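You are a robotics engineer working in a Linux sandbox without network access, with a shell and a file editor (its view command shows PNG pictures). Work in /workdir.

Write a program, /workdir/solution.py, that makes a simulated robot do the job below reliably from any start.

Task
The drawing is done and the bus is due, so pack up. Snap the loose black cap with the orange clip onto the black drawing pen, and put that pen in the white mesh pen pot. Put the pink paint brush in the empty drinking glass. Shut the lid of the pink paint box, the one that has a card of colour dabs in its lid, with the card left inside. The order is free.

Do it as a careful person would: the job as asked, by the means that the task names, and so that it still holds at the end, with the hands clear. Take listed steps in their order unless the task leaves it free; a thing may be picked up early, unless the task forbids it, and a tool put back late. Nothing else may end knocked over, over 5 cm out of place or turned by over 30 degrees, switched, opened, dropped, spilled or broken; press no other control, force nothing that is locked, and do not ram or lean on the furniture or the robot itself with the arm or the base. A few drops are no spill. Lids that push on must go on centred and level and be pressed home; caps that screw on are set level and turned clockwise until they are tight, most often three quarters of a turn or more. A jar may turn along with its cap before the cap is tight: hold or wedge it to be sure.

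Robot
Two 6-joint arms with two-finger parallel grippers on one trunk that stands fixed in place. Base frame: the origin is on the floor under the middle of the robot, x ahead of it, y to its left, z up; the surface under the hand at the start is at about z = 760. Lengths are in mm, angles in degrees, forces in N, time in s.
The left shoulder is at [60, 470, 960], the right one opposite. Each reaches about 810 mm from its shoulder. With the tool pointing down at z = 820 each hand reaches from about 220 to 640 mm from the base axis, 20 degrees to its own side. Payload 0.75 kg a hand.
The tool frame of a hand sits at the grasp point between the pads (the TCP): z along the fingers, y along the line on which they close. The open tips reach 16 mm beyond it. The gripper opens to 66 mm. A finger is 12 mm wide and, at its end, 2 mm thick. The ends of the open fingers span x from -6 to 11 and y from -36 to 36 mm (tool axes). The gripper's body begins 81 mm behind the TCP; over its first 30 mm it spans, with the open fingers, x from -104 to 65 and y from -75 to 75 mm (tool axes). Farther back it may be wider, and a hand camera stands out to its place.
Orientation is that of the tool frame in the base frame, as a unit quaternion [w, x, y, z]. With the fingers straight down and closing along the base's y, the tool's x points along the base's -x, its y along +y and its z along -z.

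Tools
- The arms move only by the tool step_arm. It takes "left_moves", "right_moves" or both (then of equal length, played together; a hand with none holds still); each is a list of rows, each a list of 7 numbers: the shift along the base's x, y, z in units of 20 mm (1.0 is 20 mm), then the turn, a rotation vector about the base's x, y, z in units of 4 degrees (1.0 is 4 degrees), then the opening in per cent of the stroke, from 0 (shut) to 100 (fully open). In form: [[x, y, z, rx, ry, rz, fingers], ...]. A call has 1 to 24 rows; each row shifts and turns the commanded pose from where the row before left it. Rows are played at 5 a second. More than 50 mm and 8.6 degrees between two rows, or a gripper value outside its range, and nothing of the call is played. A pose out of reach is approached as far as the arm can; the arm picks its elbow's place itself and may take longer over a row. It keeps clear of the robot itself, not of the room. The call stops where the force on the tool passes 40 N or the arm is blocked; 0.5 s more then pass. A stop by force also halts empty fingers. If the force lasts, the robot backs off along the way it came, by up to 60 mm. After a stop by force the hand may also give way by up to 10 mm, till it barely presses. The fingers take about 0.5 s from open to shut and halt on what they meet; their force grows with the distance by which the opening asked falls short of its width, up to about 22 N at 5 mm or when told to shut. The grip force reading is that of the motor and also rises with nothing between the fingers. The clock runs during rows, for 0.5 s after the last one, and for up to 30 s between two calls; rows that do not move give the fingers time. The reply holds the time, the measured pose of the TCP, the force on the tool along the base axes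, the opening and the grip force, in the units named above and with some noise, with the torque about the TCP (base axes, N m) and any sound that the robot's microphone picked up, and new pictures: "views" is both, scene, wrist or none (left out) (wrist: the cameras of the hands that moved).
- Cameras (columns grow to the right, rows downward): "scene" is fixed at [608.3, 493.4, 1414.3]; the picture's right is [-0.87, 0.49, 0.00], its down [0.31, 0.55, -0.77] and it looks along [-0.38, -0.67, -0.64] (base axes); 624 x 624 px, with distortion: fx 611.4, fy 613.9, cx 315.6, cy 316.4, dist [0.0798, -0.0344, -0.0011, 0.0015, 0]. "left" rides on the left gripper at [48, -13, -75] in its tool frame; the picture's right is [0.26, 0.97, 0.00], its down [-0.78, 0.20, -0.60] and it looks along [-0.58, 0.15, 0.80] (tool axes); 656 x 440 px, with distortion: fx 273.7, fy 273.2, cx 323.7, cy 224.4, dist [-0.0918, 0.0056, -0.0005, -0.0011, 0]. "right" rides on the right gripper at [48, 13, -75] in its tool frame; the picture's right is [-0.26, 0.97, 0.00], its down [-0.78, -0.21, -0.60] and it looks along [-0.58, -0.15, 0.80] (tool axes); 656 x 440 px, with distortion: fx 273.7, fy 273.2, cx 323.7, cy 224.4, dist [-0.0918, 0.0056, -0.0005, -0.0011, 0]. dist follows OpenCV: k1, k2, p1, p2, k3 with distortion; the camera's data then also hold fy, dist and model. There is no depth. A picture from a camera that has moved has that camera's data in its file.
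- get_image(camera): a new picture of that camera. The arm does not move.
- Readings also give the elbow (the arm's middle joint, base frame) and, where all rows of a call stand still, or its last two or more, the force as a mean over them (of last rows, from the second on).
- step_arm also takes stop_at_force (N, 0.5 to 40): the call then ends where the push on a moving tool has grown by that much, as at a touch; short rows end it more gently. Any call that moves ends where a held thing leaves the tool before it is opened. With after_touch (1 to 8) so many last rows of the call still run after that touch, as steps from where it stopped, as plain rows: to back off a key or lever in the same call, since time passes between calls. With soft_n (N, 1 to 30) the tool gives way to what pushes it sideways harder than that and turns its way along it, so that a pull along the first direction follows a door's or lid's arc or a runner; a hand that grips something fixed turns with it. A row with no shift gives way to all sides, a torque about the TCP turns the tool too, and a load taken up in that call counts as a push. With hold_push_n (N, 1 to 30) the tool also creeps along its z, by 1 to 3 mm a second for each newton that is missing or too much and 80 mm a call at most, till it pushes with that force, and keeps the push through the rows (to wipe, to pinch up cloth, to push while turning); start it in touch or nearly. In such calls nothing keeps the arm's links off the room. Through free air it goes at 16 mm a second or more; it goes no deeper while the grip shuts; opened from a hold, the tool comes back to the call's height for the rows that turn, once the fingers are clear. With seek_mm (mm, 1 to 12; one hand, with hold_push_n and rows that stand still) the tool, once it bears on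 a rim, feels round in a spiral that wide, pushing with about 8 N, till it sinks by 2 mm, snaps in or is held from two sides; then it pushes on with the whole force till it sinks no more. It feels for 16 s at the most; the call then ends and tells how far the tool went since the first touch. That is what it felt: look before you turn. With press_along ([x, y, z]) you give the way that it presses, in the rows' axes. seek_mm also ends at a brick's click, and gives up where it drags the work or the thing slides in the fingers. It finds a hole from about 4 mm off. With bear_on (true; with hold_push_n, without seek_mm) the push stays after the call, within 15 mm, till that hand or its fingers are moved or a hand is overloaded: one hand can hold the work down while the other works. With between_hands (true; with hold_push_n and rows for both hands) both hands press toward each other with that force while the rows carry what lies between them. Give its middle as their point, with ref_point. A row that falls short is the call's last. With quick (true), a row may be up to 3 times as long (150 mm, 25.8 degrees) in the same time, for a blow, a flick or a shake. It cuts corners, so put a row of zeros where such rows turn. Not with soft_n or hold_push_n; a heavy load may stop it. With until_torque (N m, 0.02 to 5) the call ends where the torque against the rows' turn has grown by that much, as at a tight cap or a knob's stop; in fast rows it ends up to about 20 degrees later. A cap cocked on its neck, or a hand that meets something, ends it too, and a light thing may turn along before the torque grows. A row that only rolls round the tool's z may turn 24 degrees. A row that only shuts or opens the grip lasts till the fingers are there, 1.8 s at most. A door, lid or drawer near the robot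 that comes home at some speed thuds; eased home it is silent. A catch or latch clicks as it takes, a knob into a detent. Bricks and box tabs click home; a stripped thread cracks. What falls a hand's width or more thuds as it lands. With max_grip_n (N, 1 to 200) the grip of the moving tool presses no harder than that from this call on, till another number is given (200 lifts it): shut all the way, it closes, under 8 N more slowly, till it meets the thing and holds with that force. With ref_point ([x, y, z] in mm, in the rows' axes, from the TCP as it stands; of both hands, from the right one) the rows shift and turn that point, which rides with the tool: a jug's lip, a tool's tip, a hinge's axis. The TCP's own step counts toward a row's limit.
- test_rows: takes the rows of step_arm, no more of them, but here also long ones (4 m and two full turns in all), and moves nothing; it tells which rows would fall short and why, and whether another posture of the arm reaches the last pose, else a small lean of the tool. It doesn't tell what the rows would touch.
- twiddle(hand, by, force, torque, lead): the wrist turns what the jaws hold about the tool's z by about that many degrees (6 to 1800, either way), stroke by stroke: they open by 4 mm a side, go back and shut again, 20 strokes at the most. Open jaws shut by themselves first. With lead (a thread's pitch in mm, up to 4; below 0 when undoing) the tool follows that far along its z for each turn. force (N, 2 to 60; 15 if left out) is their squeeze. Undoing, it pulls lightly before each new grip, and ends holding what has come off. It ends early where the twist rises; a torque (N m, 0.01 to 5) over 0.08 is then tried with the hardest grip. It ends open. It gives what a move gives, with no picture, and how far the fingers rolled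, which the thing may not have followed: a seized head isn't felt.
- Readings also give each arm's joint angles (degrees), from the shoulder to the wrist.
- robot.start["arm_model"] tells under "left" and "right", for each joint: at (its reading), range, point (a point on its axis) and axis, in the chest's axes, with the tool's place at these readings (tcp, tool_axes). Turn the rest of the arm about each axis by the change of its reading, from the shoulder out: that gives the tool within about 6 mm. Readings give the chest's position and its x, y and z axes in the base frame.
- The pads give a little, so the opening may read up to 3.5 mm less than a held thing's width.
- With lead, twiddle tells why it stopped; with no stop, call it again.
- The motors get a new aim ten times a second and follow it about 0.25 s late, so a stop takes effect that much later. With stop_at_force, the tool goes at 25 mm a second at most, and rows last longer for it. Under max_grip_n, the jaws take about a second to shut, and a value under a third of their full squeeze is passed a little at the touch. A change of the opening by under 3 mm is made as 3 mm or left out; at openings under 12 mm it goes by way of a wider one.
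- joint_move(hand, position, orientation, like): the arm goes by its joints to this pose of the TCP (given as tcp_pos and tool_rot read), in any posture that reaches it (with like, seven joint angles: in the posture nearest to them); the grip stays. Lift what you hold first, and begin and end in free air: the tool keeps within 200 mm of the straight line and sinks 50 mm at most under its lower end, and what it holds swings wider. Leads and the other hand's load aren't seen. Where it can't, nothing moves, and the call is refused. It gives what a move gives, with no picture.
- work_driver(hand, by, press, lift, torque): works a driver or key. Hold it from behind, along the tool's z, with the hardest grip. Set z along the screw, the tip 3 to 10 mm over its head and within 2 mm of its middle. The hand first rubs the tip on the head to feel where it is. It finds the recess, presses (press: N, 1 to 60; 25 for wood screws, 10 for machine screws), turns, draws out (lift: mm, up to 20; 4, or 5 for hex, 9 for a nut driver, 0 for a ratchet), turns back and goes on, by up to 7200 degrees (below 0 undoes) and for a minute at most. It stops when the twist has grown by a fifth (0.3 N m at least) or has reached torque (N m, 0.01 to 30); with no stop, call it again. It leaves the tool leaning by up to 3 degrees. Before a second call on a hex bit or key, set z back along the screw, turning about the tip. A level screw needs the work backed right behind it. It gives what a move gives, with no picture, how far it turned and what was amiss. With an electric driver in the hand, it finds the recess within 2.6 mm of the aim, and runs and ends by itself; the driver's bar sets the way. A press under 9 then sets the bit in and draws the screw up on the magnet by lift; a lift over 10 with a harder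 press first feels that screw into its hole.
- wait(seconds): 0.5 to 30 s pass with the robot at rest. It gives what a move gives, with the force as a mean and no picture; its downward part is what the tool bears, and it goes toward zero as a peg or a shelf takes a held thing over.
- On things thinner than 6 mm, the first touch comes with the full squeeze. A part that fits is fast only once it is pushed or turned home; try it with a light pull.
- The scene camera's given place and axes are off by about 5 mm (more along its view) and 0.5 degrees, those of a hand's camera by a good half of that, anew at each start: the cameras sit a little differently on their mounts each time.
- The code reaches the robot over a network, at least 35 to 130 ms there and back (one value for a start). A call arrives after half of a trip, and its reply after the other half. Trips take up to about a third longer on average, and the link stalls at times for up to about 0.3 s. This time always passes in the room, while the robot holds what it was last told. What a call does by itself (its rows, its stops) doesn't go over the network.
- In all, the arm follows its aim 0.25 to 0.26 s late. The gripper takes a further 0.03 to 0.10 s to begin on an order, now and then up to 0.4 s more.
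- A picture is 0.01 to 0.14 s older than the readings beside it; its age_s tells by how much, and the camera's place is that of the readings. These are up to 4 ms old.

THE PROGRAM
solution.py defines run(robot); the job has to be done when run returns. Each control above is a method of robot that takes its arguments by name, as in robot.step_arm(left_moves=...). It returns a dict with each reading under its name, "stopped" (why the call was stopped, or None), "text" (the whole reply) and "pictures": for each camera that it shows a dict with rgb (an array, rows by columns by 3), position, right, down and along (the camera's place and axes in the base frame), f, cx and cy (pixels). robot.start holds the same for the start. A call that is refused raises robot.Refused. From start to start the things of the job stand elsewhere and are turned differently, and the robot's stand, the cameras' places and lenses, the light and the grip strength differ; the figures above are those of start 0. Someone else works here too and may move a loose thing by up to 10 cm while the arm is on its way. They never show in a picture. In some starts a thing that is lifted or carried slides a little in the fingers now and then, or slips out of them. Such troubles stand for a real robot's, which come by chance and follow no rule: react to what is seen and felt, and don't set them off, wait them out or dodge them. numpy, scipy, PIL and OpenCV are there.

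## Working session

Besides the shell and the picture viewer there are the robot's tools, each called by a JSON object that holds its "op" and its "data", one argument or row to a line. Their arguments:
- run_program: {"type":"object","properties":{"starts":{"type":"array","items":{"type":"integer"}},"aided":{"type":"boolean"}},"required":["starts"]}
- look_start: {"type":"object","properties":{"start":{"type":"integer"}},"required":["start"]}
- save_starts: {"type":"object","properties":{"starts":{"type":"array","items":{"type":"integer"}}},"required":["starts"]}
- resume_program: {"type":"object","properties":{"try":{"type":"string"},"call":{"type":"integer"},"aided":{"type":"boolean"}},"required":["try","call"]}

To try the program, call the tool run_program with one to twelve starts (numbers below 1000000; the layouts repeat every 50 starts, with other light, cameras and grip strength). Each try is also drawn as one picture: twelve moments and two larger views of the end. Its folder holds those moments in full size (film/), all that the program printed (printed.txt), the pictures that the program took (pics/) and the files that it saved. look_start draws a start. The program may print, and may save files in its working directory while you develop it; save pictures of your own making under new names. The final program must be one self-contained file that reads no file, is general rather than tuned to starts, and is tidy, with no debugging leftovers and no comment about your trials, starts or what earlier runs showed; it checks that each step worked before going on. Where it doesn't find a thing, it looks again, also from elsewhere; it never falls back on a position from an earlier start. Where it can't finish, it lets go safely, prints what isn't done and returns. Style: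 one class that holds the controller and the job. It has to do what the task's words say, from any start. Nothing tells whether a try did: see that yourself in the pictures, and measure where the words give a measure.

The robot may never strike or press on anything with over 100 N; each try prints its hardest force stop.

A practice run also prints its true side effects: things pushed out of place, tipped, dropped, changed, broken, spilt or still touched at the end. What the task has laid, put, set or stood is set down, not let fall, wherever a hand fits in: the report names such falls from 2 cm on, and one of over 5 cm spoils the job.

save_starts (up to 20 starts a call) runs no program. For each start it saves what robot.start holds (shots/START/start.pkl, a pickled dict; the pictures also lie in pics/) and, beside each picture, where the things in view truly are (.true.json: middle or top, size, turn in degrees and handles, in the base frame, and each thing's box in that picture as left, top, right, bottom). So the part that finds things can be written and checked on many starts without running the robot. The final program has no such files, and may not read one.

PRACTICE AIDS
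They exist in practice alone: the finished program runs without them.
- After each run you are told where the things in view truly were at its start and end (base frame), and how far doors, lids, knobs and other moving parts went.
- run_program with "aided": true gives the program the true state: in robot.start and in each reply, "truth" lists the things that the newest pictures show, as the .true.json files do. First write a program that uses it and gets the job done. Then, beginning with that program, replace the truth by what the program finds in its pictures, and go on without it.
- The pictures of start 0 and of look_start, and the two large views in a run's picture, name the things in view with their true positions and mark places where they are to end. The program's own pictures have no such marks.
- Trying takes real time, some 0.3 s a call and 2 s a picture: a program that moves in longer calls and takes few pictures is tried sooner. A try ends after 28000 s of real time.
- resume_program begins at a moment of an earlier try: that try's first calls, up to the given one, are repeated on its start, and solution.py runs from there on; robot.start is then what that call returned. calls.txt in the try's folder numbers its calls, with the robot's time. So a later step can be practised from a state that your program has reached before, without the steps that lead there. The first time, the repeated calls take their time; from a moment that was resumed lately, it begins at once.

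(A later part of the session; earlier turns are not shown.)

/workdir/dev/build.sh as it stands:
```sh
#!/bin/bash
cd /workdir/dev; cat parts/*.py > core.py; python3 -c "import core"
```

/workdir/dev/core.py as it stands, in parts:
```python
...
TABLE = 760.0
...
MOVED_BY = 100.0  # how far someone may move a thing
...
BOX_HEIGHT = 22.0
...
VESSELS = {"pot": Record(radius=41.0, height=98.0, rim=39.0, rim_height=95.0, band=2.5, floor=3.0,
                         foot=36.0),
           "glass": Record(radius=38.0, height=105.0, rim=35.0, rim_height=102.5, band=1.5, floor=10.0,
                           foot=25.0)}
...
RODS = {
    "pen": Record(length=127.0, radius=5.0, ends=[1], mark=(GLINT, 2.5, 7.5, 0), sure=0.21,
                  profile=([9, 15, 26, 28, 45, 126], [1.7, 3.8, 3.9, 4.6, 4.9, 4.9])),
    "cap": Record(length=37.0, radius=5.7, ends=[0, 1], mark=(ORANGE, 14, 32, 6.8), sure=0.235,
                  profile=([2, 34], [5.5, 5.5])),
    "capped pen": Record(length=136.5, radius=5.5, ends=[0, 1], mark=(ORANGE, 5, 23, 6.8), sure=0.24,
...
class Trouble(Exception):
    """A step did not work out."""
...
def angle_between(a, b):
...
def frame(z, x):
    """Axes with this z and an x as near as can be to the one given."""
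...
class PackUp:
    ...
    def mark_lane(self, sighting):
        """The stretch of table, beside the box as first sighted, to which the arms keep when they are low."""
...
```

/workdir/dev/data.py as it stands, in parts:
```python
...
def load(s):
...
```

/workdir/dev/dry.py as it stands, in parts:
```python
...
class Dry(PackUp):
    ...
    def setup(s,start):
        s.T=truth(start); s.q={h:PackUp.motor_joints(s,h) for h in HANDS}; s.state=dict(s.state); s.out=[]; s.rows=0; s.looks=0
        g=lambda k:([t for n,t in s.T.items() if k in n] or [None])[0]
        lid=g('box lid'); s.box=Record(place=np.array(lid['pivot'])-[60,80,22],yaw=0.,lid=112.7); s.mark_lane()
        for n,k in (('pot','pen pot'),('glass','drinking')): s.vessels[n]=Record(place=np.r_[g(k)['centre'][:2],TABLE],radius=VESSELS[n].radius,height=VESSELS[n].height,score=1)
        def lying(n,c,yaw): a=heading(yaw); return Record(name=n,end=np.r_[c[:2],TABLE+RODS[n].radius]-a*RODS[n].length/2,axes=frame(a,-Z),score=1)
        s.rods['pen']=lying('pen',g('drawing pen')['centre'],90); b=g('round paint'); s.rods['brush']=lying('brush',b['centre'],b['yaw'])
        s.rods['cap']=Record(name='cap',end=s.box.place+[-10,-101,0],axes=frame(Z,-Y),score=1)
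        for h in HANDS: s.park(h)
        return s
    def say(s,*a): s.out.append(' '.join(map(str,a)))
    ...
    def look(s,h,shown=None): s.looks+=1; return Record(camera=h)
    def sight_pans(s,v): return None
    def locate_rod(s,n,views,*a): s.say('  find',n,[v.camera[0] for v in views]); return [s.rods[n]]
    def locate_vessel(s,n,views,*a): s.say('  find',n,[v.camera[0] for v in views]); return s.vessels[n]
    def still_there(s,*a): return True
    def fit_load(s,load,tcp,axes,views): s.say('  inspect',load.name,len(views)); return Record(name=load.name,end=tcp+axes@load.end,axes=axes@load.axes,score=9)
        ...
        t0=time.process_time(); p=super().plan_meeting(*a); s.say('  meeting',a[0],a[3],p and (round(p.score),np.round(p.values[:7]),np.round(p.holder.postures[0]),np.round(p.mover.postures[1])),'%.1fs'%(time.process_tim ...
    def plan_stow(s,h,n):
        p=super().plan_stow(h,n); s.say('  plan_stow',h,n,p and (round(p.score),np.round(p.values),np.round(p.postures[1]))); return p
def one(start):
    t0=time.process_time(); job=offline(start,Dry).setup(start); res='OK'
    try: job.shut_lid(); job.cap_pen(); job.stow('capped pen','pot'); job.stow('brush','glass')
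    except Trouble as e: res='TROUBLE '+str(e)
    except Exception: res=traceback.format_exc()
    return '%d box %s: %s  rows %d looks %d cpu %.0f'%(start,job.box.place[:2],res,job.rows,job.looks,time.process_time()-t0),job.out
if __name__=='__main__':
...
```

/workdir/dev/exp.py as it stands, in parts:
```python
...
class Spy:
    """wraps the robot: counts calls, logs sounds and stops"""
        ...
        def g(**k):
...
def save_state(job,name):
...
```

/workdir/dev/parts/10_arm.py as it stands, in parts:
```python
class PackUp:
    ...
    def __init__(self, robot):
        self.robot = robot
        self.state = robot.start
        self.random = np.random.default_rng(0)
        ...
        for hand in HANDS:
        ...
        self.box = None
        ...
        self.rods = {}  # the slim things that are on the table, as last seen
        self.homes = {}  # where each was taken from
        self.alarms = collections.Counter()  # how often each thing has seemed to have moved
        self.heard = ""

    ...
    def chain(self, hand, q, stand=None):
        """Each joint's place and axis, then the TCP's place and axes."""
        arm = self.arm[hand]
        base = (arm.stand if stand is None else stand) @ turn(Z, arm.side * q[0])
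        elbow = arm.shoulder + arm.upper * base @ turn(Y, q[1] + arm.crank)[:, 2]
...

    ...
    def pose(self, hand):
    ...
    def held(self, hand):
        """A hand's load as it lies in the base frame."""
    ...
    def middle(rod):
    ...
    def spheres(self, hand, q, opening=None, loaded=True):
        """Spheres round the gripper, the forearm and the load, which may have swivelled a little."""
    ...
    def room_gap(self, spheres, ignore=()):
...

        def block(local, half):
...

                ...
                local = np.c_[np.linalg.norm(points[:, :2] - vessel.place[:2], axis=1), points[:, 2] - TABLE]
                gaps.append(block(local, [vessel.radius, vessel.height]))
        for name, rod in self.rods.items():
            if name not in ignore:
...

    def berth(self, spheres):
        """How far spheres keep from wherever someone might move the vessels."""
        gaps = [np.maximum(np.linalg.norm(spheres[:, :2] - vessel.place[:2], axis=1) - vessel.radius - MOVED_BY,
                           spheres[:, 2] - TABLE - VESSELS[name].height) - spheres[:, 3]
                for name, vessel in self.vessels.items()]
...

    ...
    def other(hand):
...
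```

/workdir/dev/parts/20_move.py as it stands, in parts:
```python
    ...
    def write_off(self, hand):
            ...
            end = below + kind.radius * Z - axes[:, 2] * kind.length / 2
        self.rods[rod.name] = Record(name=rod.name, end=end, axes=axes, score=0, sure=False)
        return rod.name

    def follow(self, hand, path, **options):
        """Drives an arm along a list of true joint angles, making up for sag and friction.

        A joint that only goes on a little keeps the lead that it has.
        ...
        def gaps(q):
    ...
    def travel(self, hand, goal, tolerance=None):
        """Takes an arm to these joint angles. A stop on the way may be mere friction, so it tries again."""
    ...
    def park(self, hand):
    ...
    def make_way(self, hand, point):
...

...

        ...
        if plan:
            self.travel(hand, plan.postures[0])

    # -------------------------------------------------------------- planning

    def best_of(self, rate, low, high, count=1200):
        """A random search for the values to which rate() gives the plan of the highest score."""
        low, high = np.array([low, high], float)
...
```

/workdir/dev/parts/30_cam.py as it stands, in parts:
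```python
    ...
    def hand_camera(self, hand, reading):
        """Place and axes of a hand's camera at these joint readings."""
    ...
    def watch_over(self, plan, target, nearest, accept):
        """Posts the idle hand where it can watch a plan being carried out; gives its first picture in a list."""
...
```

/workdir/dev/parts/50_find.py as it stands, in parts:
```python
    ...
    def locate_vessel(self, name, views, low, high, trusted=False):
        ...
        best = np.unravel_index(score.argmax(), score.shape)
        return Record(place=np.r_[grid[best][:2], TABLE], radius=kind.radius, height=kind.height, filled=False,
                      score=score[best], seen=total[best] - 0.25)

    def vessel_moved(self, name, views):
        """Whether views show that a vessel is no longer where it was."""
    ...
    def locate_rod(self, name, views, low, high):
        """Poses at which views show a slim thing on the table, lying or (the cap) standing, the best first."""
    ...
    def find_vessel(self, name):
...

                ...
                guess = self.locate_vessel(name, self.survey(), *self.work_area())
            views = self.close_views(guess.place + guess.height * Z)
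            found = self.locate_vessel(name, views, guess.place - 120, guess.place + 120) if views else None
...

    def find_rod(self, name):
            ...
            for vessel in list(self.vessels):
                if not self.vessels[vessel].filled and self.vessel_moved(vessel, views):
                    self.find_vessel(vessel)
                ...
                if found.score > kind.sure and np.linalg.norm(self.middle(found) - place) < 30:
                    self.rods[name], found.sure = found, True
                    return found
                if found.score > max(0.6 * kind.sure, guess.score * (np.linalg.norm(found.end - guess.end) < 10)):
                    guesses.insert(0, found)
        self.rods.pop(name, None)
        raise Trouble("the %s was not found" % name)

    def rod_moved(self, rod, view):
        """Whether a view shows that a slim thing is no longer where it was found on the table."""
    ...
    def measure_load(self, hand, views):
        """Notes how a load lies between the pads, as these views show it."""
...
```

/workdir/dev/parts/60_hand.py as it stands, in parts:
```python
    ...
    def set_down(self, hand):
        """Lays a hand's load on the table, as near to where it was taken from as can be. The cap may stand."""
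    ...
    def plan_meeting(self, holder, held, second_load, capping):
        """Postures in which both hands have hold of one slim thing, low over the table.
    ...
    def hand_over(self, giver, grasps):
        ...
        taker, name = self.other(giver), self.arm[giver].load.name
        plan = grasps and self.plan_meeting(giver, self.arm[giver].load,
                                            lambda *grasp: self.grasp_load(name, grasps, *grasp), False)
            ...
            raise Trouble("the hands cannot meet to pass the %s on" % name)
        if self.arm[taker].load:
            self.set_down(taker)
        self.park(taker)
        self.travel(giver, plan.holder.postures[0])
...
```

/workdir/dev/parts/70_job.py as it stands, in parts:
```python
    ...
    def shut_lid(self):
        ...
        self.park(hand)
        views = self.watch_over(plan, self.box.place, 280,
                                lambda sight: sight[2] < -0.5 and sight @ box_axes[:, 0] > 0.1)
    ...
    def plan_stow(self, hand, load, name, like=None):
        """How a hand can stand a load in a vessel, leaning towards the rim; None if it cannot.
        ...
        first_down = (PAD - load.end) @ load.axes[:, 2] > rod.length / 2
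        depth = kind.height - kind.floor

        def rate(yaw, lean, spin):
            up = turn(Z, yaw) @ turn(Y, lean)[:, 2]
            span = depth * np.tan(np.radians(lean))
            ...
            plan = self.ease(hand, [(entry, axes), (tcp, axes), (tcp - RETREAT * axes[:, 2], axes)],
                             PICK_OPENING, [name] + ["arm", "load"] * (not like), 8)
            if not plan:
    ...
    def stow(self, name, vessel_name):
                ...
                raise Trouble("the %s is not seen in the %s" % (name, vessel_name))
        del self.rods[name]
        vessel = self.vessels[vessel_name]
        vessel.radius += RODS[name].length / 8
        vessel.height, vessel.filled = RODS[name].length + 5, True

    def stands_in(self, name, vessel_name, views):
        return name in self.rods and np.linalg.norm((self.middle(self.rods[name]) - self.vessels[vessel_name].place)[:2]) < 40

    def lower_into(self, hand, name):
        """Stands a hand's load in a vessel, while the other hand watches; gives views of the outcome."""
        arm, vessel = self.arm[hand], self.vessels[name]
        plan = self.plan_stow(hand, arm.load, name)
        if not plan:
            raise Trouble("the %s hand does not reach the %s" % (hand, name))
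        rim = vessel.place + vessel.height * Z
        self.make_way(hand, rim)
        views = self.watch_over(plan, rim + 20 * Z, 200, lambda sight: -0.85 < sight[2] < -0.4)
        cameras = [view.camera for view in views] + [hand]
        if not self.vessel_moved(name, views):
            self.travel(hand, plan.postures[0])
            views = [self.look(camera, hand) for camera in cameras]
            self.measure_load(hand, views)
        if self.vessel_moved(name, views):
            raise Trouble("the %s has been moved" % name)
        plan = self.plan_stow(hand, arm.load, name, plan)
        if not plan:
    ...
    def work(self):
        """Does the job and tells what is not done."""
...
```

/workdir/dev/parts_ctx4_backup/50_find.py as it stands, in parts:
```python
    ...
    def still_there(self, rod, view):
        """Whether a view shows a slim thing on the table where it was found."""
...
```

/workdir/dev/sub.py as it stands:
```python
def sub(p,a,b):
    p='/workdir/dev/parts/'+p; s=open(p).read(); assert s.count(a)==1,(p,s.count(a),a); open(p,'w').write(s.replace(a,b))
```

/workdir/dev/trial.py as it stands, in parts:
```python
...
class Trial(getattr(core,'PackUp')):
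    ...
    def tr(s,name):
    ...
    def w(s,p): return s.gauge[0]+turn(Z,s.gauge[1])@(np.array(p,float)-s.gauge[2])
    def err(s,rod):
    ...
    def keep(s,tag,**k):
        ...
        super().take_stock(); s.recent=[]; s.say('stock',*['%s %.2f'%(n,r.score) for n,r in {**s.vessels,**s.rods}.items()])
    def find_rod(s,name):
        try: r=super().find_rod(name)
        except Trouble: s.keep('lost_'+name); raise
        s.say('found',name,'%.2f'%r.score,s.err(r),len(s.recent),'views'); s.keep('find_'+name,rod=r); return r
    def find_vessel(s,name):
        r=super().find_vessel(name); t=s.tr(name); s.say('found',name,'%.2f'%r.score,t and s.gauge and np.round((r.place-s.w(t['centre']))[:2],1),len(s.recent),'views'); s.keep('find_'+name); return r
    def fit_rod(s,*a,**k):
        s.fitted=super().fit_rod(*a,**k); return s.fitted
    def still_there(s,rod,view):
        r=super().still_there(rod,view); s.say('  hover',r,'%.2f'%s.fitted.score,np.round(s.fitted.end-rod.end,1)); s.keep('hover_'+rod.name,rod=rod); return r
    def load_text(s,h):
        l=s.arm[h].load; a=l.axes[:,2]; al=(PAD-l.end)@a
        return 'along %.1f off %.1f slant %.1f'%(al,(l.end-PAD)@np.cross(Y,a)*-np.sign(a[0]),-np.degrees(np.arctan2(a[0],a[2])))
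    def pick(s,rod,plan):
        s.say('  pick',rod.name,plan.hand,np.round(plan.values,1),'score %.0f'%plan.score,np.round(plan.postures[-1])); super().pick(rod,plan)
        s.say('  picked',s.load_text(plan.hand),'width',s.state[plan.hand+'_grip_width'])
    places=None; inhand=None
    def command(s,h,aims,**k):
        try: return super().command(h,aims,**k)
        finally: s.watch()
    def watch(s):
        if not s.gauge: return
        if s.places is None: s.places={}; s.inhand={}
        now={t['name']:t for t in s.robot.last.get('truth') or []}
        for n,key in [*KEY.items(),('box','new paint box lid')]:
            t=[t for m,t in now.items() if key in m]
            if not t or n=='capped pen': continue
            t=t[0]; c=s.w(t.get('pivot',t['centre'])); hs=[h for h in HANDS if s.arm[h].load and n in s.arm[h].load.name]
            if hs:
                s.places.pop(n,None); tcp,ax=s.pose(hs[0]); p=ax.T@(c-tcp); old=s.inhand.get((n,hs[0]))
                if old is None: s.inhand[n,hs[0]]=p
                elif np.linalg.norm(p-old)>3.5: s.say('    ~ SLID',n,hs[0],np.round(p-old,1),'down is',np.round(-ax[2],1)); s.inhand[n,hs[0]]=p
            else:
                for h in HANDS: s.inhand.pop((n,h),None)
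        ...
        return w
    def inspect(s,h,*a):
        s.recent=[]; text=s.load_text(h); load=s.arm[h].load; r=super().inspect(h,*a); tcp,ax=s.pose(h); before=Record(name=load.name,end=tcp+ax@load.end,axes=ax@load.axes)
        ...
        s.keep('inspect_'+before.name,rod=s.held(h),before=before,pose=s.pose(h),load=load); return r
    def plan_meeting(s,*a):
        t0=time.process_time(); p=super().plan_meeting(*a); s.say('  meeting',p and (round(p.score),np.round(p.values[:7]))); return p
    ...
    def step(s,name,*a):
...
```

```bash
cd /workdir/dev && export OMP_NUM_THREADS=1 && cat > /tmp/e4.py <<'EOF'
import sys; sys.path.insert(0,'/workdir/dev')
from sub import sub
sub('10_arm.py','''        self.homes = {}  # where each was taken from
''','''        self.homes = {}  # where each was taken from
        self.stood = {}  # the vessel over which each has left a hand
''')
sub('10_arm.py','''                gaps.append(block(local, [vessel.radius, vessel.height]))
''','''                length = max((RODS[rod].length for rod in self.stood if self.stood[rod] == name), default=0)
                gaps.append(block(local, [VESSELS[name].radius + length / 8, max(VESSELS[name].height, length + 5)]))
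''')
sub('10_arm.py','''        gaps = [np.maximum(np.linalg.norm(spheres[:, :2] - vessel.place[:2], axis=1) - vessel.radius - MOVED_BY,
''','''        gaps = [np.maximum(np.linalg.norm(spheres[:, :2] - vessel.place[:2], axis=1) - VESSELS[name].radius - MOVED_BY,
''')
sub('20_move.py','''        self.rods[rod.name] = Record(name=rod.name, end=end, axes=axes, score=0, sure=False)
        return rod.name
''','''        self.rods[rod.name] = Record(name=rod.name, end=end, axes=axes, score=0, sure=False)
        for name, vessel in self.vessels.items():
            if np.linalg.norm(below - vessel.place) < VESSELS[name].radius:
                self.stood[rod.name] = name
        return rod.name
''')
sub('50_find.py','''        return Record(place=np.r_[grid[best][:2], TABLE], radius=kind.radius, height=kind.height, filled=False,
                      score=score[best], seen=total[best] - 0.25)''','''        return Record(place=np.r_[grid[best][:2], TABLE], score=score[best], seen=total[best] - 0.25)''')
sub('50_find.py','''guess.place + guess.height * Z''','''guess.place + VESSELS[name].height * Z''')
sub('50_find.py','''if not self.vessels[vessel].filled and self''','''if vessel not in self.stood.values() and self''')
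sub('50_find.py','''                    self.rods[name], found.sure = found, True
''','''                    self.rods[name], found.sure = found, True
                    self.stood.pop(name, None)
''')
sub('60_hand.py','''        plan = grasps and self.plan_meeting(''','''        if self.arm[taker].load:
            self.set_down(taker)
        plan = grasps and self.plan_meeting(''')
sub('60_hand.py','''        if self.arm[taker].load:
            self.set_down(taker)
        self.park(taker)''','''        self.park(taker)''')
sub('70_job.py','''[name] + ["arm", "load"] * (not like), 8)''','''ignore, 8)''')
sub('70_job.py','''        depth = kind.height - kind.floor

''','''        depth = kind.height - kind.floor
        ignore = [name] + ["arm"] * (not like) + ["load"] * (load is not self.arm[hand].load)

''')
sub('70_job.py','''        del self.rods[name]
        vessel = self.vessels[vessel_name]
        vessel.radius += RODS[name].length / 8
        vessel.height, vessel.filled = RODS[name].length + 5, True
''','''        self.rods.pop(name, None)
''')
sub('70_job.py','''        return name in self.rods and np.linalg.norm((self.middle(self.rods[name]) - self.vessels[vessel_name].place)[:2]) < 40
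''','''        return self.stood.get(name) == vessel_name
''')
sub('70_job.py','''        arm, vessel = self.arm[hand], self.vessels[name]
''','''        arm = self.arm[hand]
''')
sub('70_job.py','''        rim = vessel.place + vessel.height * Z
''','''        rim = self.vessels[name].place + VESSELS[name].height * Z
''')
sub('70_job.py','''        if not self.vessel_moved(name, views):
            self.travel(hand, plan.postures[0])
            views = [self.look(camera, hand) for camera in cameras]
            self.measure_load(hand, views)
        if self.vessel_moved(name, views):
            raise Trouble("the %s has been moved" % name)
''','''        self.travel(hand, plan.postures[0])
        views = [self.look(camera, hand) for camera in cameras]
        if self.vessel_moved(name, views):
            raise Trouble("the %s has been moved" % name)
        self.measure_load(hand, views)
''')
EOF
python3 /tmp/e4.py; ./build.sh; python3 - <<'EOF'
s=open('/workdir/dev/dry.py').read()
s=s.replace("lid=112.7); s.mark_lane()","lid=112.7); x,y,_=s.box.place; s.lane=Record(front=x-60,left=y+210,right=y-640)")
s=s.replace("s.vessels[n]=Record(place=np.r_[g(k)['centre'][:2],TABLE],radius=VESSELS[n].radius,height=VESSELS[n].height,score=1)","s.vessels[n]=Record(place=np.r_[g(k)['centre'][:2],TABLE],score=1)")
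s=s.replace("axes=frame(a,-Z),score=1)","axes=frame(a,-Z),score=1,sure=False)").replace("axes=frame(Z,-Y),score=1)","axes=frame(Z,-Y),score=1,sure=False)")
s=s.replace("def sight_pans(s,v): return None","def sight_pans(s,v,t=0): return None\n    def vessel_moved(s,n,v): return False\n    def watch_over(s,plan,target,*a):\n        v=super().watch_over(plan,target,*a); h=s.other(plan.hand); c=s.hand_camera(h,s.q[h])[0]; s.say('  watcher',h,v and (round(np.linalg.norm(c-target)),round(90-angle_between(c-target,Z)))); s.blind+=not v; return v\n    blind=0")
s=s.replace("def still_there(s,*a): return True","def rod_moved(s,*a): return False")
s=s.replace("def locate_rod(s,n,views,*a): s.say('  find',n,[v.camera[0] for v in views]); return [s.rods[n]]","def locate_rod(s,n,views,*a): s.say('  find',n,[v.camera[0] for v in views]); return [Record(**{**vars(s.rods[n]),'score':1})]")
s=s.replace("""    def plan_stow(s,h,n):
        p=super().plan_stow(h,n); s.say(""","""    def plan_stow(s,h,l,n,like=None):
        p=super().plan_stow(h,l,n,like)
        if l is s.arm[h].load: s.say(""").replace("np.round(p.postures[1]))); return p","np.round(p.postures[1])))\n        return p")
s=s.replace("rows %d looks %d cpu %.0f'%(start,job.box.place[:2],res,job.rows,job.looks,","blind %d rows %d looks %d cpu %.0f'%(start,job.box.place[:2],res,job.blind,job.rows,job.looks,")
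open('/workdir/dev/dry.py','w').write(s)
EOF
timeout 550 python3 dry.py v 0 2 16 5
```

```text
0 box [400.  80.]: OK  blind 0 rows 1163 looks 40 cpu 60
  watcher right (347, 70)
  find cap ['r', 'r', 'r']
  find pen ['r', 'r', 'r']
  pick pen right [  0.7   0.5   1.  -12.3  -0.4] score 7 [ 38.  41.  87.  13.  32. -64.]
  pick cap left [ 0.1  0.9  0.7  0.  -0.6] score 20 [ 51.  48.  71.  22.  44. -52.]
  meeting right True (94, array([ 414.,  -60.,  785., -110.,  173.,   38.,  -95.]), array([  59.,   30.,  117., -135.,   39.,  -30.]), array([54., 41., 60.,  8., 51., -4.])) 18.1s
  inspect pen 3
  find pot ['r', 'r', 'r']
  plan_stow left pot None
  meeting left False (90, array([ 393., -120.,  833., -115.,  120.,  -83.,   83.]), array([ 46.,  43.,  79.,  91.,  39., -42.]), array([ 32.,  20., 135., 133.,  39.,  21.])) 9.2s
  inspect capped pen 3
  plan_stow right pot (45, array([-12.,  17.,   4.]), array([ 43.,  41.,  73., -48.,  45.,  80.]))
  watcher left (266, 31)
  inspect capped pen 2
  plan_stow right pot (45, array([-13.,  17.,   3.]), array([ 43.,  42.,  71., -48.,  47.,  81.]))
  find glass ['r', 'r', 'r']
  find brush ['r', 'r', 'r']
  pick brush right [ 0.2  1.   1.  18.  -0.8] score 10 [ 12.  26. 124.  66.  36.  19.]
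  plan_stow right glass (45, array([-6., 17., 76.]), array([   2.,   27.,  102.,   69.,   62., -101.]))
  watcher left (269, 31)
  inspect brush 2
  plan_stow right glass (45, array([-11.,  17.,  81.]), array([   1.,   28.,  103.,   71.,   63., -103.]))
2 box [400. 230.]: OK  blind 0 rows 1151 looks 40 cpu 62
  watcher right (418, 67)
  find cap ['l', 'l', 'l']
  find pen ['l', 'l', 'l']
  pick pen left [ 0.7  1.   0.8 -0.5  0.5] score 32 [ 35.  47.  77.  30.  45. -74.]
  meeting left False (95, array([392.,  33., 794.,  47.,  41.,  80., -89.]), array([ 40.,  32., 119., 146.,  52.,  58.]), array([  65.,   40.,  103., -136.,   38.,  147.])) 11.4s
  inspect pen 3
  pick cap left [0.2 0.2 1.  0.  0.6] score 31 [ 50.  44.  75. -10.  72. 144.]
  meeting right True (90, array([391.,  84., 795., -93., 178.,   2.,  44.]), array([ 49.,  43.,  87., 111.,  36.,  50.]), array([  44.,   37.,   61.,   14.,   88., -122.])) 17.0s
  inspect pen 3
  find pot ['r', 'r', 'r']
  plan_stow left pot (45, array([ 134.,   17., -180.]), array([42., 43., 62.,  3., 43., -5.]))
  plan_stow left pot (45, array([142.,  17., 176.]), array([44., 43., 62., -3., 43.,  3.]))
  watcher right (272, 49)
  inspect capped pen 2
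  plan_stow left pot (45, array([140.,  17., 177.]), array([44., 43., 62., -2., 43.,  2.]))
  find glass ['r', 'r', 'r']
  find brush ['r', 'r', 'r']
  pick brush right [ 0.5  0.   0.  -8.1 -0.9] score 24 [54. 50. 66. -9. 59.  5.]
  plan_stow right glass (45, array([ 8., 17., -0.]), array([  50.,   41.,   95., -119.,   49.,  142.]))
  watcher left (273, 37)
  inspect brush 2
  plan_stow right glass (45, array([12., 17.,  0.]), array([  49.,   40.,   98., -127.,   47.,  147.]))
16 box [450. 280.]: OK  blind 1 rows 977 looks 38 cpu 54
  watcher right []
  find cap ['l', 'l', 'l']
  find pen ['l', 'l', 'l']
  pick pen left [ 0.5  1.   0.7 -6.2 -0.8] score 30 [ 29.  47.  76.  25.  44. 101.]
  meeting left False (93, array([446.,   1., 805., 122., 108.,  23., -47.]), array([ 38.,  39.,  94.,  72.,  36., 104.]), array([ 49.,  43.,  70.,   5.,  43., -85.])) 10.8s
  inspect pen 3
  pick cap left [ 0.   1.   1.  -0.   0.4] score 32 [ 42.  44.  76. -12.  71. 137.]
  meeting right True (83, array([442.,  39., 791., -64., 172.,  88.,  -1.]), array([ 64.,  43.,  86., -98.,  35., -69.]), array([ 43.,  35.,  68.,  18.,  63., -66.])) 12.1s
  inspect pen 3
  find pot ['r', 'r', 'r']
  plan_stow left pot (44, array([142.,  19., 180.]), array([38., 44., 61.,  0., 41., -0.]))
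  plan_stow left pot (44, array([ 140.,   19., -176.]), array([38., 44., 61.,  0., 41.,  2.]))
  watcher right (231, 56)
  inspect capped pen 2
  plan_stow left pot (44, array([ 143.,   19., -180.]), array([38., 44., 61., -1., 41.,  2.]))
  find glass ['r', 'r', 'r']
  find brush ['r', 'r', 'r']
  pick brush right [ 0.4  0.   0.   9.3 -0.8] score 32 [46. 44. 78. -4. 47. 80.]
  plan_stow right glass (45, array([-15.,  17.,   0.]), array([  46.,   39.,   99., -104.,   62.,  139.]))
  watcher left (269, 30)
  inspect brush 2
  plan_stow right glass (45, array([-14.,  17.,   0.]), array([  46.,   38.,  101., -106.,   61.,  140.]))
5 box [450. 130.]: OK  blind 0 rows 1217 looks 40 cpu 53
  watcher right (319, 69)
  find cap ['l', 'l', 'l']
  find pen ['r', 'r', 'r']
  pick pen right [  0.8   0.    0.7 -18.   -0.3] score 12 [ 38.  49.  73.  16.  31. -67.]
  pick cap left [ 0.4  0.1  0.7  0.1 -0.9] score 20 [ 44.  48.  71.  22.  47. -59.]
  meeting right True (88, array([476., -12., 785., -86., 171.,   6., -44.]), array([34., 43., 82., 77., 44., 71.]), array([50., 41., 60., -7., 52., 33.])) 14.2s
  inspect pen 3
  find pot ['r', 'r', 'r']
  plan_stow left pot None
  meeting left False (92, array([ 457.,  -12.,  808., -104.,  113.,  -94.,  -96.]), array([ 33.,  40.,  95., 106.,  44., -49.]), array([  33.,   41.,   97.,   94.,   42., -118.])) 9.6s
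  inspect capped pen 3
  plan_stow right pot (39, array([ -38.,   11., -137.]), array([  41.,   47.,   64.,  -41.,   33., -113.]))
  watcher left (232, 27)
  inspect capped pen 2
  plan_stow right pot (39, array([ -33.,   12., -141.]), array([  40.,   47.,   63.,  -38.,   33., -117.]))
  find glass ['r', 'r', 'r']
  find brush ['r', 'r', 'r']
  pick brush right [ 0.5  0.3  0.5 -0.   0.5] score 37 [  34.   41.   85.   13.   60. -122.]
  plan_stow right glass (45, array([ -46.,   17., -150.]), array([ 39.,  31., 102., -93.,  45., -46.]))
  watcher left (272, 34)
  inspect brush 2
  plan_stow right glass (45, array([ -45.,   17., -148.]), array([ 38.,  30., 104., -99.,  42., -42.]))
```

```bash
cd /workdir/dev && export OMP_NUM_THREADS=1 && python3 - <<'EOF'
import sys; sys.path.insert(0,'/workdir/dev')
from sub import sub
sub('70_job.py','self.watch_over(plan, self.box.place, 280,','self.watch_over(plan, self.box.place + BOX_HEIGHT * Z, 280,')
s=open('/workdir/dev/trial.py').read()
a=s.index('    def find_vessel('); b=s.index('    def load_text(')
s=s[:a]+'''    def find_vessel(s,name):
        v=super().find_vessel(name); r=s.vessels[name]; t=s.tr(name); s.say('found',name,'%.2f'%r.score,t and s.gauge and np.round((r.place-s.w(t['centre']))[:2],1),len(s.recent),'views'); s.keep('find_'+name); return v
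    def fit_rod(s,*a,**k):
        s.fitted=super().fit_rod(*a,**k); return s.fitted
    def rod_moved(s,rod,view):
        r=super().rod_moved(rod,view); s.say('  hover moved',r,'%.2f'%s.fitted.score,np.round(s.fitted.end-rod.end,1)); s.keep('hover_'+rod.name,rod=rod); return r
    def locate_vessel(s,*a):
        r=super().locate_vessel(*a); s.located=getattr(s,'located',[])[-1:]+[r]; return r
    def vessel_moved(s,name,views):
        r=super().vessel_moved(name,views)
        if views and (r or s.located[0].seen>.3): s.say('    check',name,bool(r),''.join(v.camera[0] for v in views),'here %.2f seen %.1f around %.2f seen %.1f'%(s.located[0].score,s.located[0].seen,s.located[1].score,s.located[1].seen))
        return r
    def box_pose(s,g):
        r=super().box_pose(g)
        if s.gauge: s.say('    box seen',np.round(r[0]-s.box.place,1),'%.1f'%(r[1]-s.box.yaw),len(g.pans),'pans')
        return r
    def watch_over(s,plan,target,*a):
        v=super().watch_over(plan,target,*a); s.say('  watcher',[(x.camera,round(np.linalg.norm(x.place-target)),round(90-angle_between(x.place-target,Z))) for x in v]); return v
    def stands_in(s,name,vn,views):
        r=super().stands_in(name,vn,views)
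        if s.stood.get(name): s.say('  stands in',r,'%.2f'%getattr(s,'standing',-1)); s.recent=views; s.keep('in_'+vn,name=name)
        return r
    def set_down(s,h): s.say('  set down',h,s.arm[h].load.name); super().set_down(h)
    def push_cap_on(s,h,c):
        s.pushing=h
        try: super().push_cap_on(h,c)
        finally: s.pushing=None
    pushing=None
'''+s[b:]
s=s.replace('''        try: return super().command(h,aims,**k)
        finally: s.watch()''','''        try: return super().command(h,aims,**k)
        finally:
            s.watch()
            if 'hold_push_n' in k and all(a.load for a in s.arm.values()):
                pen=s.held(s.other(h)); s.say('    push',k['hold_push_n'],k.get('seek_mm'),np.round((s.held(h).end-pen.end)@pen.axes,1))''')
a=s.index('    def inspect('); b=s.index('    def plan_meeting(')
s=s[:a]+'''    def fit_load(s,*a): s.seen=super().fit_load(*a); return s.seen
    def measure_load(s,h,views):
        s.recent=list(views); text=s.load_text(h); load=s.arm[h].load; super().measure_load(h,views); tcp,ax=s.pose(h); before=Record(name=load.name,end=tcp+ax@load.end,axes=ax@load.axes)
        s.say('  inspect',before.name,'%.1f'%s.seen.score,len(s.recent),'| was',text,s.err(before),'| now',s.load_text(h),s.err(s.held(h)))
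        s.keep('inspect_'+before.name,rod=s.held(h),before=before,pose=s.pose(h),load=load)
'''+s[b:]
a=s.index('    def plan_stow(')
s=s[:a]+'''    def plan_stow(s,h,l,n,like=None):
        p=super().plan_stow(h,l,n,like)
        if l is s.arm[h].load: s.say('  plan_stow',h,p and (round(p.score),np.round(p.values)))
        return p
    def let_go(s,h,**k):
        l=s.arm[h].load; show=l and not k
        if show: r=s.held(h); s.say('  let go',h,l.name,s.tr(l.name) and s.tr(l.name).get('foot_top_z'),s.err(r))
        super().let_go(h,**k)
    def attempt(s,step,*a):
        def logged(*a):
            try: step(*a)
            except (Trouble,s.robot.Refused) as e: s.say('TROUBLE',step.__name__,*a,':',repr(e)); raise
        ok=super().attempt(logged,*a); s.recent=[]
        if step.__name__!='park' or not ok: s.say('DONE' if ok else 'FAILED',step.__name__,*a); save_state(s,step.__name__+''.join(a).replace(' ','')+'.state')
        return ok
'''
s=s.replace("        s.say('found',name,'%.2f'%r.score,s.err(r),len(s.recent),'views'); s.keep('find_'+name,rod=r); return r","        if s.recent: s.say('found',name,'%.2f'%r.score,s.err(r),len(s.recent),'views'); s.keep('find_'+name,rod=r)\n        return r")
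s=s.replace("    def find_rod(s,name):\n","    def find_rod(s,name):\n        s.recent=[]\n").replace("    def find_vessel(s,name):\n","    def find_vessel(s,name):\n        s.recent=[]\n")
open('/workdir/dev/trial.py','w').write(s)
open('/workdir/solution.py','w').write('''import sys; sys.path.insert(0,'/workdir/dev')
from trial import *
def run(robot):
    Trial(Spy(robot)).work()
''')
EOF
./build.sh; python3 -c "import trial"; timeout 550 python3 dry.py v 16 28 | grep -E "box|watcher"
```

```text
16 box [450. 280.]: OK  blind 0 rows 1128 looks 40 cpu 52
  watcher right (355, 45)
  watcher right (240, 31)
  watcher left (278, 24)
28 box [450. 280.]: OK  blind 0 rows 1297 looks 43 cpu 60
  watcher right (346, 32)
  watcher left (235, 37)
  watcher left (276, 24)
```

{"op": "run_program", "data": {
  "starts": [0,2,16],
  "aided": true
}}

```text
start 0: the program ran to its end; ended at 1384 s after 576 calls; force stops 1, the hardest at 58 N; side effects: none; picture: runs/030_start0/film.png
truly, at the start (base frame, mm): black drawing pen middle [480.0, -103.0, 765.0], turned 0.0 degrees; pen pot middle [560.0, -130.0, 809.0], turned -90.0 degrees; round paint brush middle [390.0, -248.0, 763.0], turned -69.0 degrees; drinking glass middle [484.0, -276.0, 813.0], turned 173.0 degrees; new paint box lid middle [489.0, 80.0, 836.0], turned to 112.7 degrees (shut 0.0, open 185.0); new umber paint pan middle [375.0, 92.0, 775.0], turned -90.0 degrees; new olive paint pan middle [375.0, 74.0, 775.0], turned -90.0 degrees; new sap green paint pan middle [375.0, 111.0, 775.0], turned -90.0 degrees; new sepia paint pan middle [375.0, 55.0, 775.0], turned -90.0 degrees; new sienna paint pan middle [375.0, 130.0, 775.0], turned -90.0 degrees; colour swatch card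 middle [487.0, 80.0, 834.0], turned -90.0 degrees; new slate paint pan middle [375.0, 37.0, 775.0], turned -90.0 degrees; new indigo paint pan middle [396.0, 92.0, 775.0], turned -90.0 degrees; new turquoise paint pan middle [396.0, 74.0, 775.0], turned -90.0 degrees; new black paint pan middle [375.0, 18.0, 775.0], turned -90.0 degrees; new sky blue paint pan middle [396.0, 111.0, 775.0], turned -90.0 degrees
truly, at the end (base frame, mm): black drawing pen middle [430.0, 16.0, 785.0], turned 48.0 degrees; pen pot middle [561.0, -129.0, 809.0], turned -90.0 degrees; round paint brush middle [504.0, -283.0, 852.0], turned -26.0 degrees; drinking glass middle [484.0, -276.0, 813.0], turned 174.0 degrees; new paint box lid middle [392.0, 127.0, 788.0], turned to -0.0 degrees (shut 0.0, open 185.0); glass water jug middle [459.0, 447.0, 873.0], turned -90.0 degrees; desk lamp plug middle [390.0, -410.0, 772.0], turned -90.0 degrees; desk lamp cord middle [340.0, -531.0, 767.0]; new paint box middle [393.0, 127.0, 771.0], turned -87.0 degrees
truly, parts that move: new paint box lid turns from 0 (shut) to 185 (open) degrees: 112.7 at the start, -0 to 112.7 on the way, -0 at the end; desk lamp switch slides from 0 (shut) to 2 (open) mm: -0 at the start, -0 to -0 on the way, -0 at the end; pocket journal cover turns from 0 (shut) to 180 (open) degrees: 180 at the start, 180 to 180 on the way, 180 at the end; top sketchbook page turns from 0 (shut) to 178 (open) degrees: -0 at the start, -0 to -0 on the way, -0 at the end; used paint box lid turns from 0 (shut) to 185 (open) degrees: 183.2 at the start, 183.2 to 183.2 on the way, 183.2 at the end
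Trouble: the right hand missed the capped pen
Trouble: the right hand missed the capped pen
Trouble: the right hand missed the capped pen
Trouble: the right hand missed the capped pen
Trouble: the right hand missed the capped pen
Trouble: the right hand missed the capped pen
Trouble: the right hand missed the capped pen
Trouble: the right hand missed the capped pen
Trouble: the right hand missed the brush
Not done: put the pen in the pot

start 2: the program ran to its end; ended at 872 s after 412 calls; force stops 0; side effects: none; picture: runs/030_start2/film.png
truly, at the start (base frame, mm): black drawing pen middle [480.0, 47.0, 765.0], turned 0.0 degrees; pen pot middle [547.0, 14.0, 809.0], turned -4.0 degrees; round paint brush middle [396.0, -59.0, 763.0], turned 53.0 degrees; drinking glass middle [526.0, -100.0, 813.0], turned -63.0 degrees; new paint box lid middle [489.0, 230.0, 836.0], turned to 112.7 degrees (shut 0.0, open 185.0); desk lamp plug middle [390.0, -260.0, 772.0], turned -90.0 degrees; colour swatch card middle [487.0, 230.0, 834.0], turned -90.0 degrees; black pen cap middle [390.0, 129.0, 778.0], turned -90.0 degrees; new slate paint pan middle [375.0, 187.0, 775.0], turned -90.0 degrees; new black paint pan middle [375.0, 168.0, 775.0], turned -90.0 degrees; new sepia paint pan middle [375.0, 205.0, 775.0], turned -90.0 degrees; new olive paint pan middle [375.0, 224.0, 775.0], turned -90.0 degrees; new umber paint pan middle [375.0, 242.0, 775.0], turned -90.0 degrees; new cobalt paint pan middle [396.0, 187.0, 775.0], turned -90.0 degrees; new deep green paint pan middle [396.0, 168.0, 775.0], turned -90.0 degrees; new mint green paint pan middle [396.0, 205.0, 775.0], turned -90.0 degrees
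truly, at the end (base frame, mm): black drawing pen middle [544.0, 15.0, 819.0], turned 26.0 degrees; pen pot middle [547.0, 14.0, 809.0], turned -4.0 degrees; round paint brush middle [533.0, -80.0, 852.0], turned 73.0 degrees; drinking glass middle [526.0, -100.0, 813.0], turned -63.0 degrees; new paint box lid middle [398.0, 231.0, 788.0], turned to -0.0 degrees (shut 0.0, open 185.0); desk lamp cord middle [340.0, -382.0, 767.0]; desk lamp plug middle [390.0, -260.0, 772.0], turned -90.0 degrees; new paint box middle [399.0, 231.0, 771.0], turned -90.0 degrees; desk lamp middle [479.0, -590.0, 988.0], turned 110.0 degrees; glass water jug middle [459.0, 597.0, 873.0], turned -90.0 degrees; desk lamp switch middle [395.0, -571.0, 782.0], slid to -0.0 (shut 0.0, open 2.0)
truly, parts that move: new paint box lid turns from 0 (shut) to 185 (open) degrees: 112.7 at the start, -0 to 112.7 on the way, -0 at the end; desk lamp switch slides from 0 (shut) to 2 (open) mm: -0 at the start, -0 to -0 on the way, -0 at the end; pocket journal cover turns from 0 (shut) to 180 (open) degrees: 180 at the start, 180 to 180 on the way, 180 at the end; top sketchbook page turns from 0 (shut) to 178 (open) degrees: -0 at the start, -0 to -0 on the way, -0 at the end; used paint box lid turns from 0 (shut) to 185 (open) degrees: 183.2 at the start, 183.2 to 183.2 on the way, 183.2 at the end
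Trouble: the hands cannot meet to cap the pen
Trouble: the capped pen has turned in the fingers
All packed up.

start 16: the program ran to its end; ended at 1079 s after 488 calls; force stops 0; side effects: none; picture: runs/030_start16/film.png
truly, at the start (base frame, mm): black drawing pen middle [530.0, 97.0, 765.0], turned 0.0 degrees; pen pot middle [593.0, 52.0, 809.0], turned -97.0 degrees; round paint brush middle [421.0, -73.0, 763.0], turned -31.0 degrees; drinking glass middle [535.0, -204.0, 813.0], turned -168.0 degrees; new paint box lid middle [539.0, 280.0, 836.0], turned to 112.7 degrees (shut 0.0, open 185.0); colour swatch card middle [537.0, 280.0, 834.0], turned -90.0 degrees; new slate paint pan middle [425.0, 237.0, 775.0], turned -90.0 degrees; new black paint pan middle [425.0, 218.0, 775.0], turned -90.0 degrees; new sepia paint pan middle [425.0, 255.0, 775.0], turned -90.0 degrees; black pen cap middle [440.0, 179.0, 778.0], turned -90.0 degrees; new olive paint pan middle [425.0, 274.0, 775.0], turned -90.0 degrees; new cobalt paint pan middle [446.0, 237.0, 775.0], turned -90.0 degrees; new deep green paint pan middle [446.0, 218.0, 775.0], turned -90.0 degrees; new umber paint pan middle [425.0, 292.0, 775.0], turned -90.0 degrees; new mint green paint pan middle [446.0, 255.0, 775.0], turned -90.0 degrees; new turquoise paint pan middle [446.0, 274.0, 775.0], turned -90.0 degrees
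truly, at the end (base frame, mm): black drawing pen middle [576.0, 56.0, 825.0], turned -9.0 degrees; pen pot middle [593.0, 52.0, 809.0], turned -97.0 degrees; round paint brush middle [555.0, -211.0, 852.0], turned -20.0 degrees; drinking glass middle [535.0, -204.0, 813.0], turned -168.0 degrees; new paint box lid middle [448.0, 281.0, 788.0], turned to -0.0 degrees (shut 0.0, open 185.0); desk lamp cord middle [390.0, -331.0, 767.0]; desk lamp plug middle [440.0, -210.0, 772.0], turned -90.0 degrees; new paint box middle [449.0, 281.0, 771.0], turned -90.0 degrees; desk lamp middle [529.0, -540.0, 988.0], turned 110.0 degrees; desk lamp switch middle [446.0, -521.0, 782.0], slid to -0.0 (shut 0.0, open 2.0)
truly, parts that move: new paint box lid turns from 0 (shut) to 185 (open) degrees: 112.7 at the start, -0 to 112.7 on the way, -0 at the end; pocket journal cover turns from 0 (shut) to 180 (open) degrees: 180 at the start, 180 to 180 on the way, 180 at the end; top sketchbook page turns from 0 (shut) to 178 (open) degrees: -0 at the start, -0 to -0 on the way, -0 at the end; used paint box lid turns from 0 (shut) to 185 (open) degrees: 183.2 at the start, 183.2 to 183.2 on the way, 183.2 at the end; desk lamp switch slides from 0 (shut) to 2 (open) mm: -0 at the start, -0 to -0 on the way, -0 at the end
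Trouble: the hands cannot meet to cap the pen
Trouble: the cap did not snap on
Trouble: the capped pen has turned in the fingers
All packed up.
```

```bash
cd /workdir; cut -c1-230 runs/030_start0/out.txt
```

```text
64 t122 box [399.67  80.05 760.  ] -0.0 113.5
95 t170 stock pot 0.47 glass 0.39 brush 0.61 pen 0.36 cap 0.45
95 t170 DONE take_stock
state saved at call 95 t 169.8
99 t184   watcher [('right', 333, 41)]
99 t184     box seen [-0.6 -0.2  0. ] -0.2 16 pans
103 t191     box seen [0.5 0.  0. ] 0.0 17 pans
  [call 111 t 209.3 ] heard: click
113 t212 DONE shut_lid
state saved at call 113 t 211.9
125 t236 found cap 0.43 err [-0.2  2.   0.5] tilt 0/0 3 views
135 t259     check pot False rrr here 0.50 seen 1.7 around 0.50 seen 1.7
135 t259     check glass False rrr here 0.33 seen 1.1 around 0.33 seen 1.1
135 t259 found pen 0.39 err [0.6 0.3 0. ] tilt 90/90 3 views
135 t259   pick pen right [  0.9   0.4   1.  -12.3  -0.4] score 7 [ 38.  41.  87.  13.  32. -63.]
141 t273   hover moved False 0.41 [-0.1  0.8  0. ]
143 t276     grip right 8.5 tip z 4.3
145 t278   picked along 52.7 off 7.6 slant 71.8 width 8.5
145 t278   pick cap left [ 0.1  1.   0.9 -0.5 -0.1] score 17 [ 53.  50.  65.  10.  51. -37.]
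150 t291   hover moved False 0.19 [ 0.2 -0.3  0. ]
152 t294     grip left 10.8 tip z 16.4
154 t296   picked along 25.5 off -1.8 slant 162.9 width 10.8
154 t296   meeting (89, array([394., -60., 796., -84., 160.,   4., -90.]))
166 t341   inspect pen 7.0 3 | was along 52.7 off 7.6 slant 71.8 err [ 0.9 -0.7  1.2] tilt 20/20 | now along 53.4 off 9.3 slant 72.3 err [0.9 1.  1.2] tilt 20/20
  [call 170 t 354.4 ] the left tool went since the first touch: [1.2, -15.9, -22.8] | heard: snap | stopped in row 2 (left hand): it sank and bears again, or is held from two sides; the commanded pose is now the measured one
170 t354     push 12 4 [-3.5 -0.3 31.2]
175 t360 DONE cap_pen
state saved at call 175 t 359.6
176 t362     ~ SLID pen left [-65.6  -4.9 -16.5] down is [0.3 0.4 0.9]
176 t362     ~ SLID cap left [-5.9  0.4 -2.7] down is [0.3 0.4 0.9]
185 t382     ~ SLID pen left [-2.2  0.2 -2.9] down is [0.3 0.4 0.9]
187 t383 found pot 0.53 [-0.5  0.2] 3 views
187 t383   plan_stow left None
187 t383   meeting (90, array([ 395.,  -79.,  842.,  -91.,  100., -164.,  -19.]))
190 t412     ~ SLID pen left [-13.9   0.7 -43.3] down is [-0.9  0.3  0.4]
190 t412     ~ SLID cap left [-1.9  1.1 -4.5] down is [-0.9  0.3  0.4]
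190 t412     ~ MOVED box [-10.  44.   0.] to [392.0, 123.0, 788.0] None
195 t425     ~ MOVED box [0. 4. 0.] to [392.0, 125.0, 788.0] None
199 t428   inspect capped pen -0.6 3 | was along 11.5 off -1.8 slant -17.1 err [-19.4 -93.2  40.9] tilt 80/38 | now along 11.5 off -1.8 slant -17.1 err [-19.4 -93.2  40.9] tilt 80/38
207 t440 TROUBLE stow capped pen pot : Trouble('the right hand missed the capped pen')
210 t454     ~ SLID pen left [ 0.1  0.3 -6.5] down is [-0.9  0.3  0.4]
223 t485 found pot 0.56 [-0.5  0.2] 3 views
223 t485   plan_stow left None
223 t485   meeting (94, array([ 395.,  -82.,  802., -102.,  111., -145.,    7.]))
236 t538   inspect capped pen -2.5 3 | was along 11.5 off -1.8 slant -17.1 err [-52.4 -92.9  10.3] tilt 69/61 | now along 11.5 off -1.8 slant -17.1 err [-52.4 -92.9  10.3] tilt 69/61
248 t557 TROUBLE stow capped pen pot : Trouble('the right hand missed the capped pen')
261 t586 found pot 0.53 [-0.5  0.2] 3 views
261 t586   plan_stow left None
261 t586   meeting (89, array([ 401.,  -62.,  865.,  -33.,  109., -163., -180.]))
274 t640   inspect capped pen 0.8 3 | was along 11.5 off -1.8 slant -17.1 err [ 78.7 -72.   21.7] tilt 71/51 | now along 11.5 off -1.8 slant -17.1 err [ 78.7 -72.   21.7] tilt 71/51
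283 t659 TROUBLE stow capped pen pot : Trouble('the right hand missed the capped pen')
284 t664     ~ SLID pen left [  8.7  -1.1 -21.5] down is [-0.8  0.3  0.6]
284 t664     ~ SLID cap left [ 1.9 -1.6 -5.6] down is [-0.8  0.3  0.6]
295 t682 found pot 0.52 [-0.5  0.2] 3 views
295 t682   plan_stow left None
295 t682   meeting (89, array([ 394.,  -87.,  852.,  -90.,   95., -129.,  -50.]))
308 t736   inspect capped pen -2.5 3 | was along 11.5 off -1.8 slant -17.1 err [ -32.8 -111.3   15. ] tilt 85/71 | now along 11.5 off -1.8 slant -17.1 err [ -32.8 -111.3   15. ] tilt 85/71
319 t753 TROUBLE stow capped pen pot : Trouble('the right hand missed the capped pen')
331 t776 found pot 0.54 [-0.5  0.2] 3 views
331 t776   plan_stow left None
331 t776   meeting (94, array([ 411.,  -72.,  804., -106.,  114., -120.,  -17.]))
342 t816   inspect capped pen -3.4 3 | was along 11.5 off -1.8 slant -17.1 err [-63.  -93.8 -27.9] tilt 65/91 | now along 11.5 off -1.8 slant -17.1 err [-63.  -93.8 -27.9] tilt 65/91
355 t838 TROUBLE stow capped pen pot : Trouble('the right hand missed the capped pen')
368 t864 found pot 0.53 [-0.5  0.2] 3 views
368 t864   plan_stow left None
368 t864   meeting (90, array([ 389.,  -92.,  834., -115.,  119.,  -68.,   58.]))
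378 t902   inspect capped pen -3.1 3 | was along 11.5 off -1.8 slant -17.1 err [-70.9 -62.  -68.4] tilt 61/126 | now along 11.5 off -1.8 slant -17.1 err [-70.9 -62.  -68.4] tilt 61/126
389 t924 TROUBLE stow capped pen pot : Trouble('the right hand missed the capped pen')
402 t955 found pot 0.52 [-0.5 -1.3] 3 views
402 t955   plan_stow left None
402 t955   meeting (89, array([ 444.,  -73.,  863.,  -97.,  106., -112.,  -69.]))
413 t999   inspect capped pen -1.3 3 | was along 11.5 off -1.8 slant -17.1 err [ -51.3 -102.9  -15.8] tilt 74/88 | now along 11.5 off -1.8 slant -17.1 err [ -51.3 -102.9  -15.8] tilt 74/88
423 t1019 TROUBLE stow capped pen pot : Trouble('the right hand missed the capped pen')
437 t1048 found pot 0.54 [1.  0.2] 3 views
437 t1048   plan_stow left None
437 t1048   meeting (90, array([392., -73., 846., -89., 101., 180.,   2.]))
448 t1092   inspect capped pen 0.2 3 | was along 11.5 off -1.8 slant -17.1 err [   1.9 -115.6   20.9] tilt 79/59 | now along 11.5 off -1.8 slant -17.1 err [   1.9 -115.6   20.9] tilt 79/59
458 t1106 TROUBLE stow capped pen pot : Trouble('the right hand missed the capped pen')
458 t1106 FAILED stow capped pen pot
state saved at call 458 t 1106.4
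458 t1106   set down left capped pen
461 t1118     ~ SLID pen left [ 3.   2.3 -5.5] down is [-0.7 -0.   0.7]
461 t1118   let go left capped pen [788.0, 827.0] err [  10.2 -118.5  -12.8] tilt 65/78
464 t1122 DONE empty_hands
state saved at call 464 t 1121.7
477 t1154 found glass 0.40 [0.1 0.1] 3 views
489 t1187     check pot False rrr here 0.33 seen 0.4 around 0.33 seen 0.4
489 t1187     check glass False rrr here 0.37 seen 1.2 around 0.37 seen 1.2
489 t1187 found brush 0.69 err [ 1.2 -2.1  0.8] tilt 0/1 3 views
489 t1187   pick brush right [ 0.9  1.   0.9 16.9  0. ] score 5 [  15.   24.  125.   60.   32. -153.]
494 t1201   hover moved False 0.53 [ 0.2 -0.7  0. ]
  [call 496 t 1204.2 ] stopped in row 1 (right hand): the force on the tool passed its limit at 58 N (the readings are from after the stop); the commanded pose is now the measured one
496 t1204     grip right 21.4 tip z 6.2
499 t1208 TROUBLE stow brush glass : Trouble('the right hand missed the brush')
512 t1244 found glass 0.33 [0.1 0.1] 3 views
525 t1284     check pot False rrr here 0.34 seen 0.6 around 0.34 seen 0.6
525 t1284     check glass True rrr here 0.08 seen 0.8 around 0.21 seen 0.8
536 t1310 found glass 0.38 [1.6 0.1] 3 views
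536 t1310   pick brush right [0.7 0.  0.  8.8 0.8] score 9 [ 34.  24. 117. -13.  32. -66.]
543 t1326   hover moved False 0.54 [ 0.7 -0.1  0. ]
545 t1329     grip right 6.2 tip z 0.9
547 t1332   picked along 116.3 off 5.8 slant -84.9 width 6.0
547 t1332   plan_stow right (39, array([ -32.,   18., -180.]))
553 t1347   watcher [('left', 277, 25)]
558 t1355     check glass False lr here 0.23 seen 1.0 around 0.24 seen 0.8
558 t1355   inspect brush 4.4 2 | was along 116.3 off 5.8 slant -84.9 err [ 1.  -0.4  1.3] tilt 72/75 | now along 118.1 off 7.0 slant -84.9 err [ 1.6 -0.7 -0.9] tilt 72/75
558 t1355   plan_stow right (41, array([ -24.,   17., -180.]))
566 t1366   let go right brush [770.0, 954.0] err [ 0.5 -0.4  0.2] tilt 73/75
573 t1372   stands in True -1.00
573 t1372 DONE stow brush glass
state saved at call 573 t 1371.7
```

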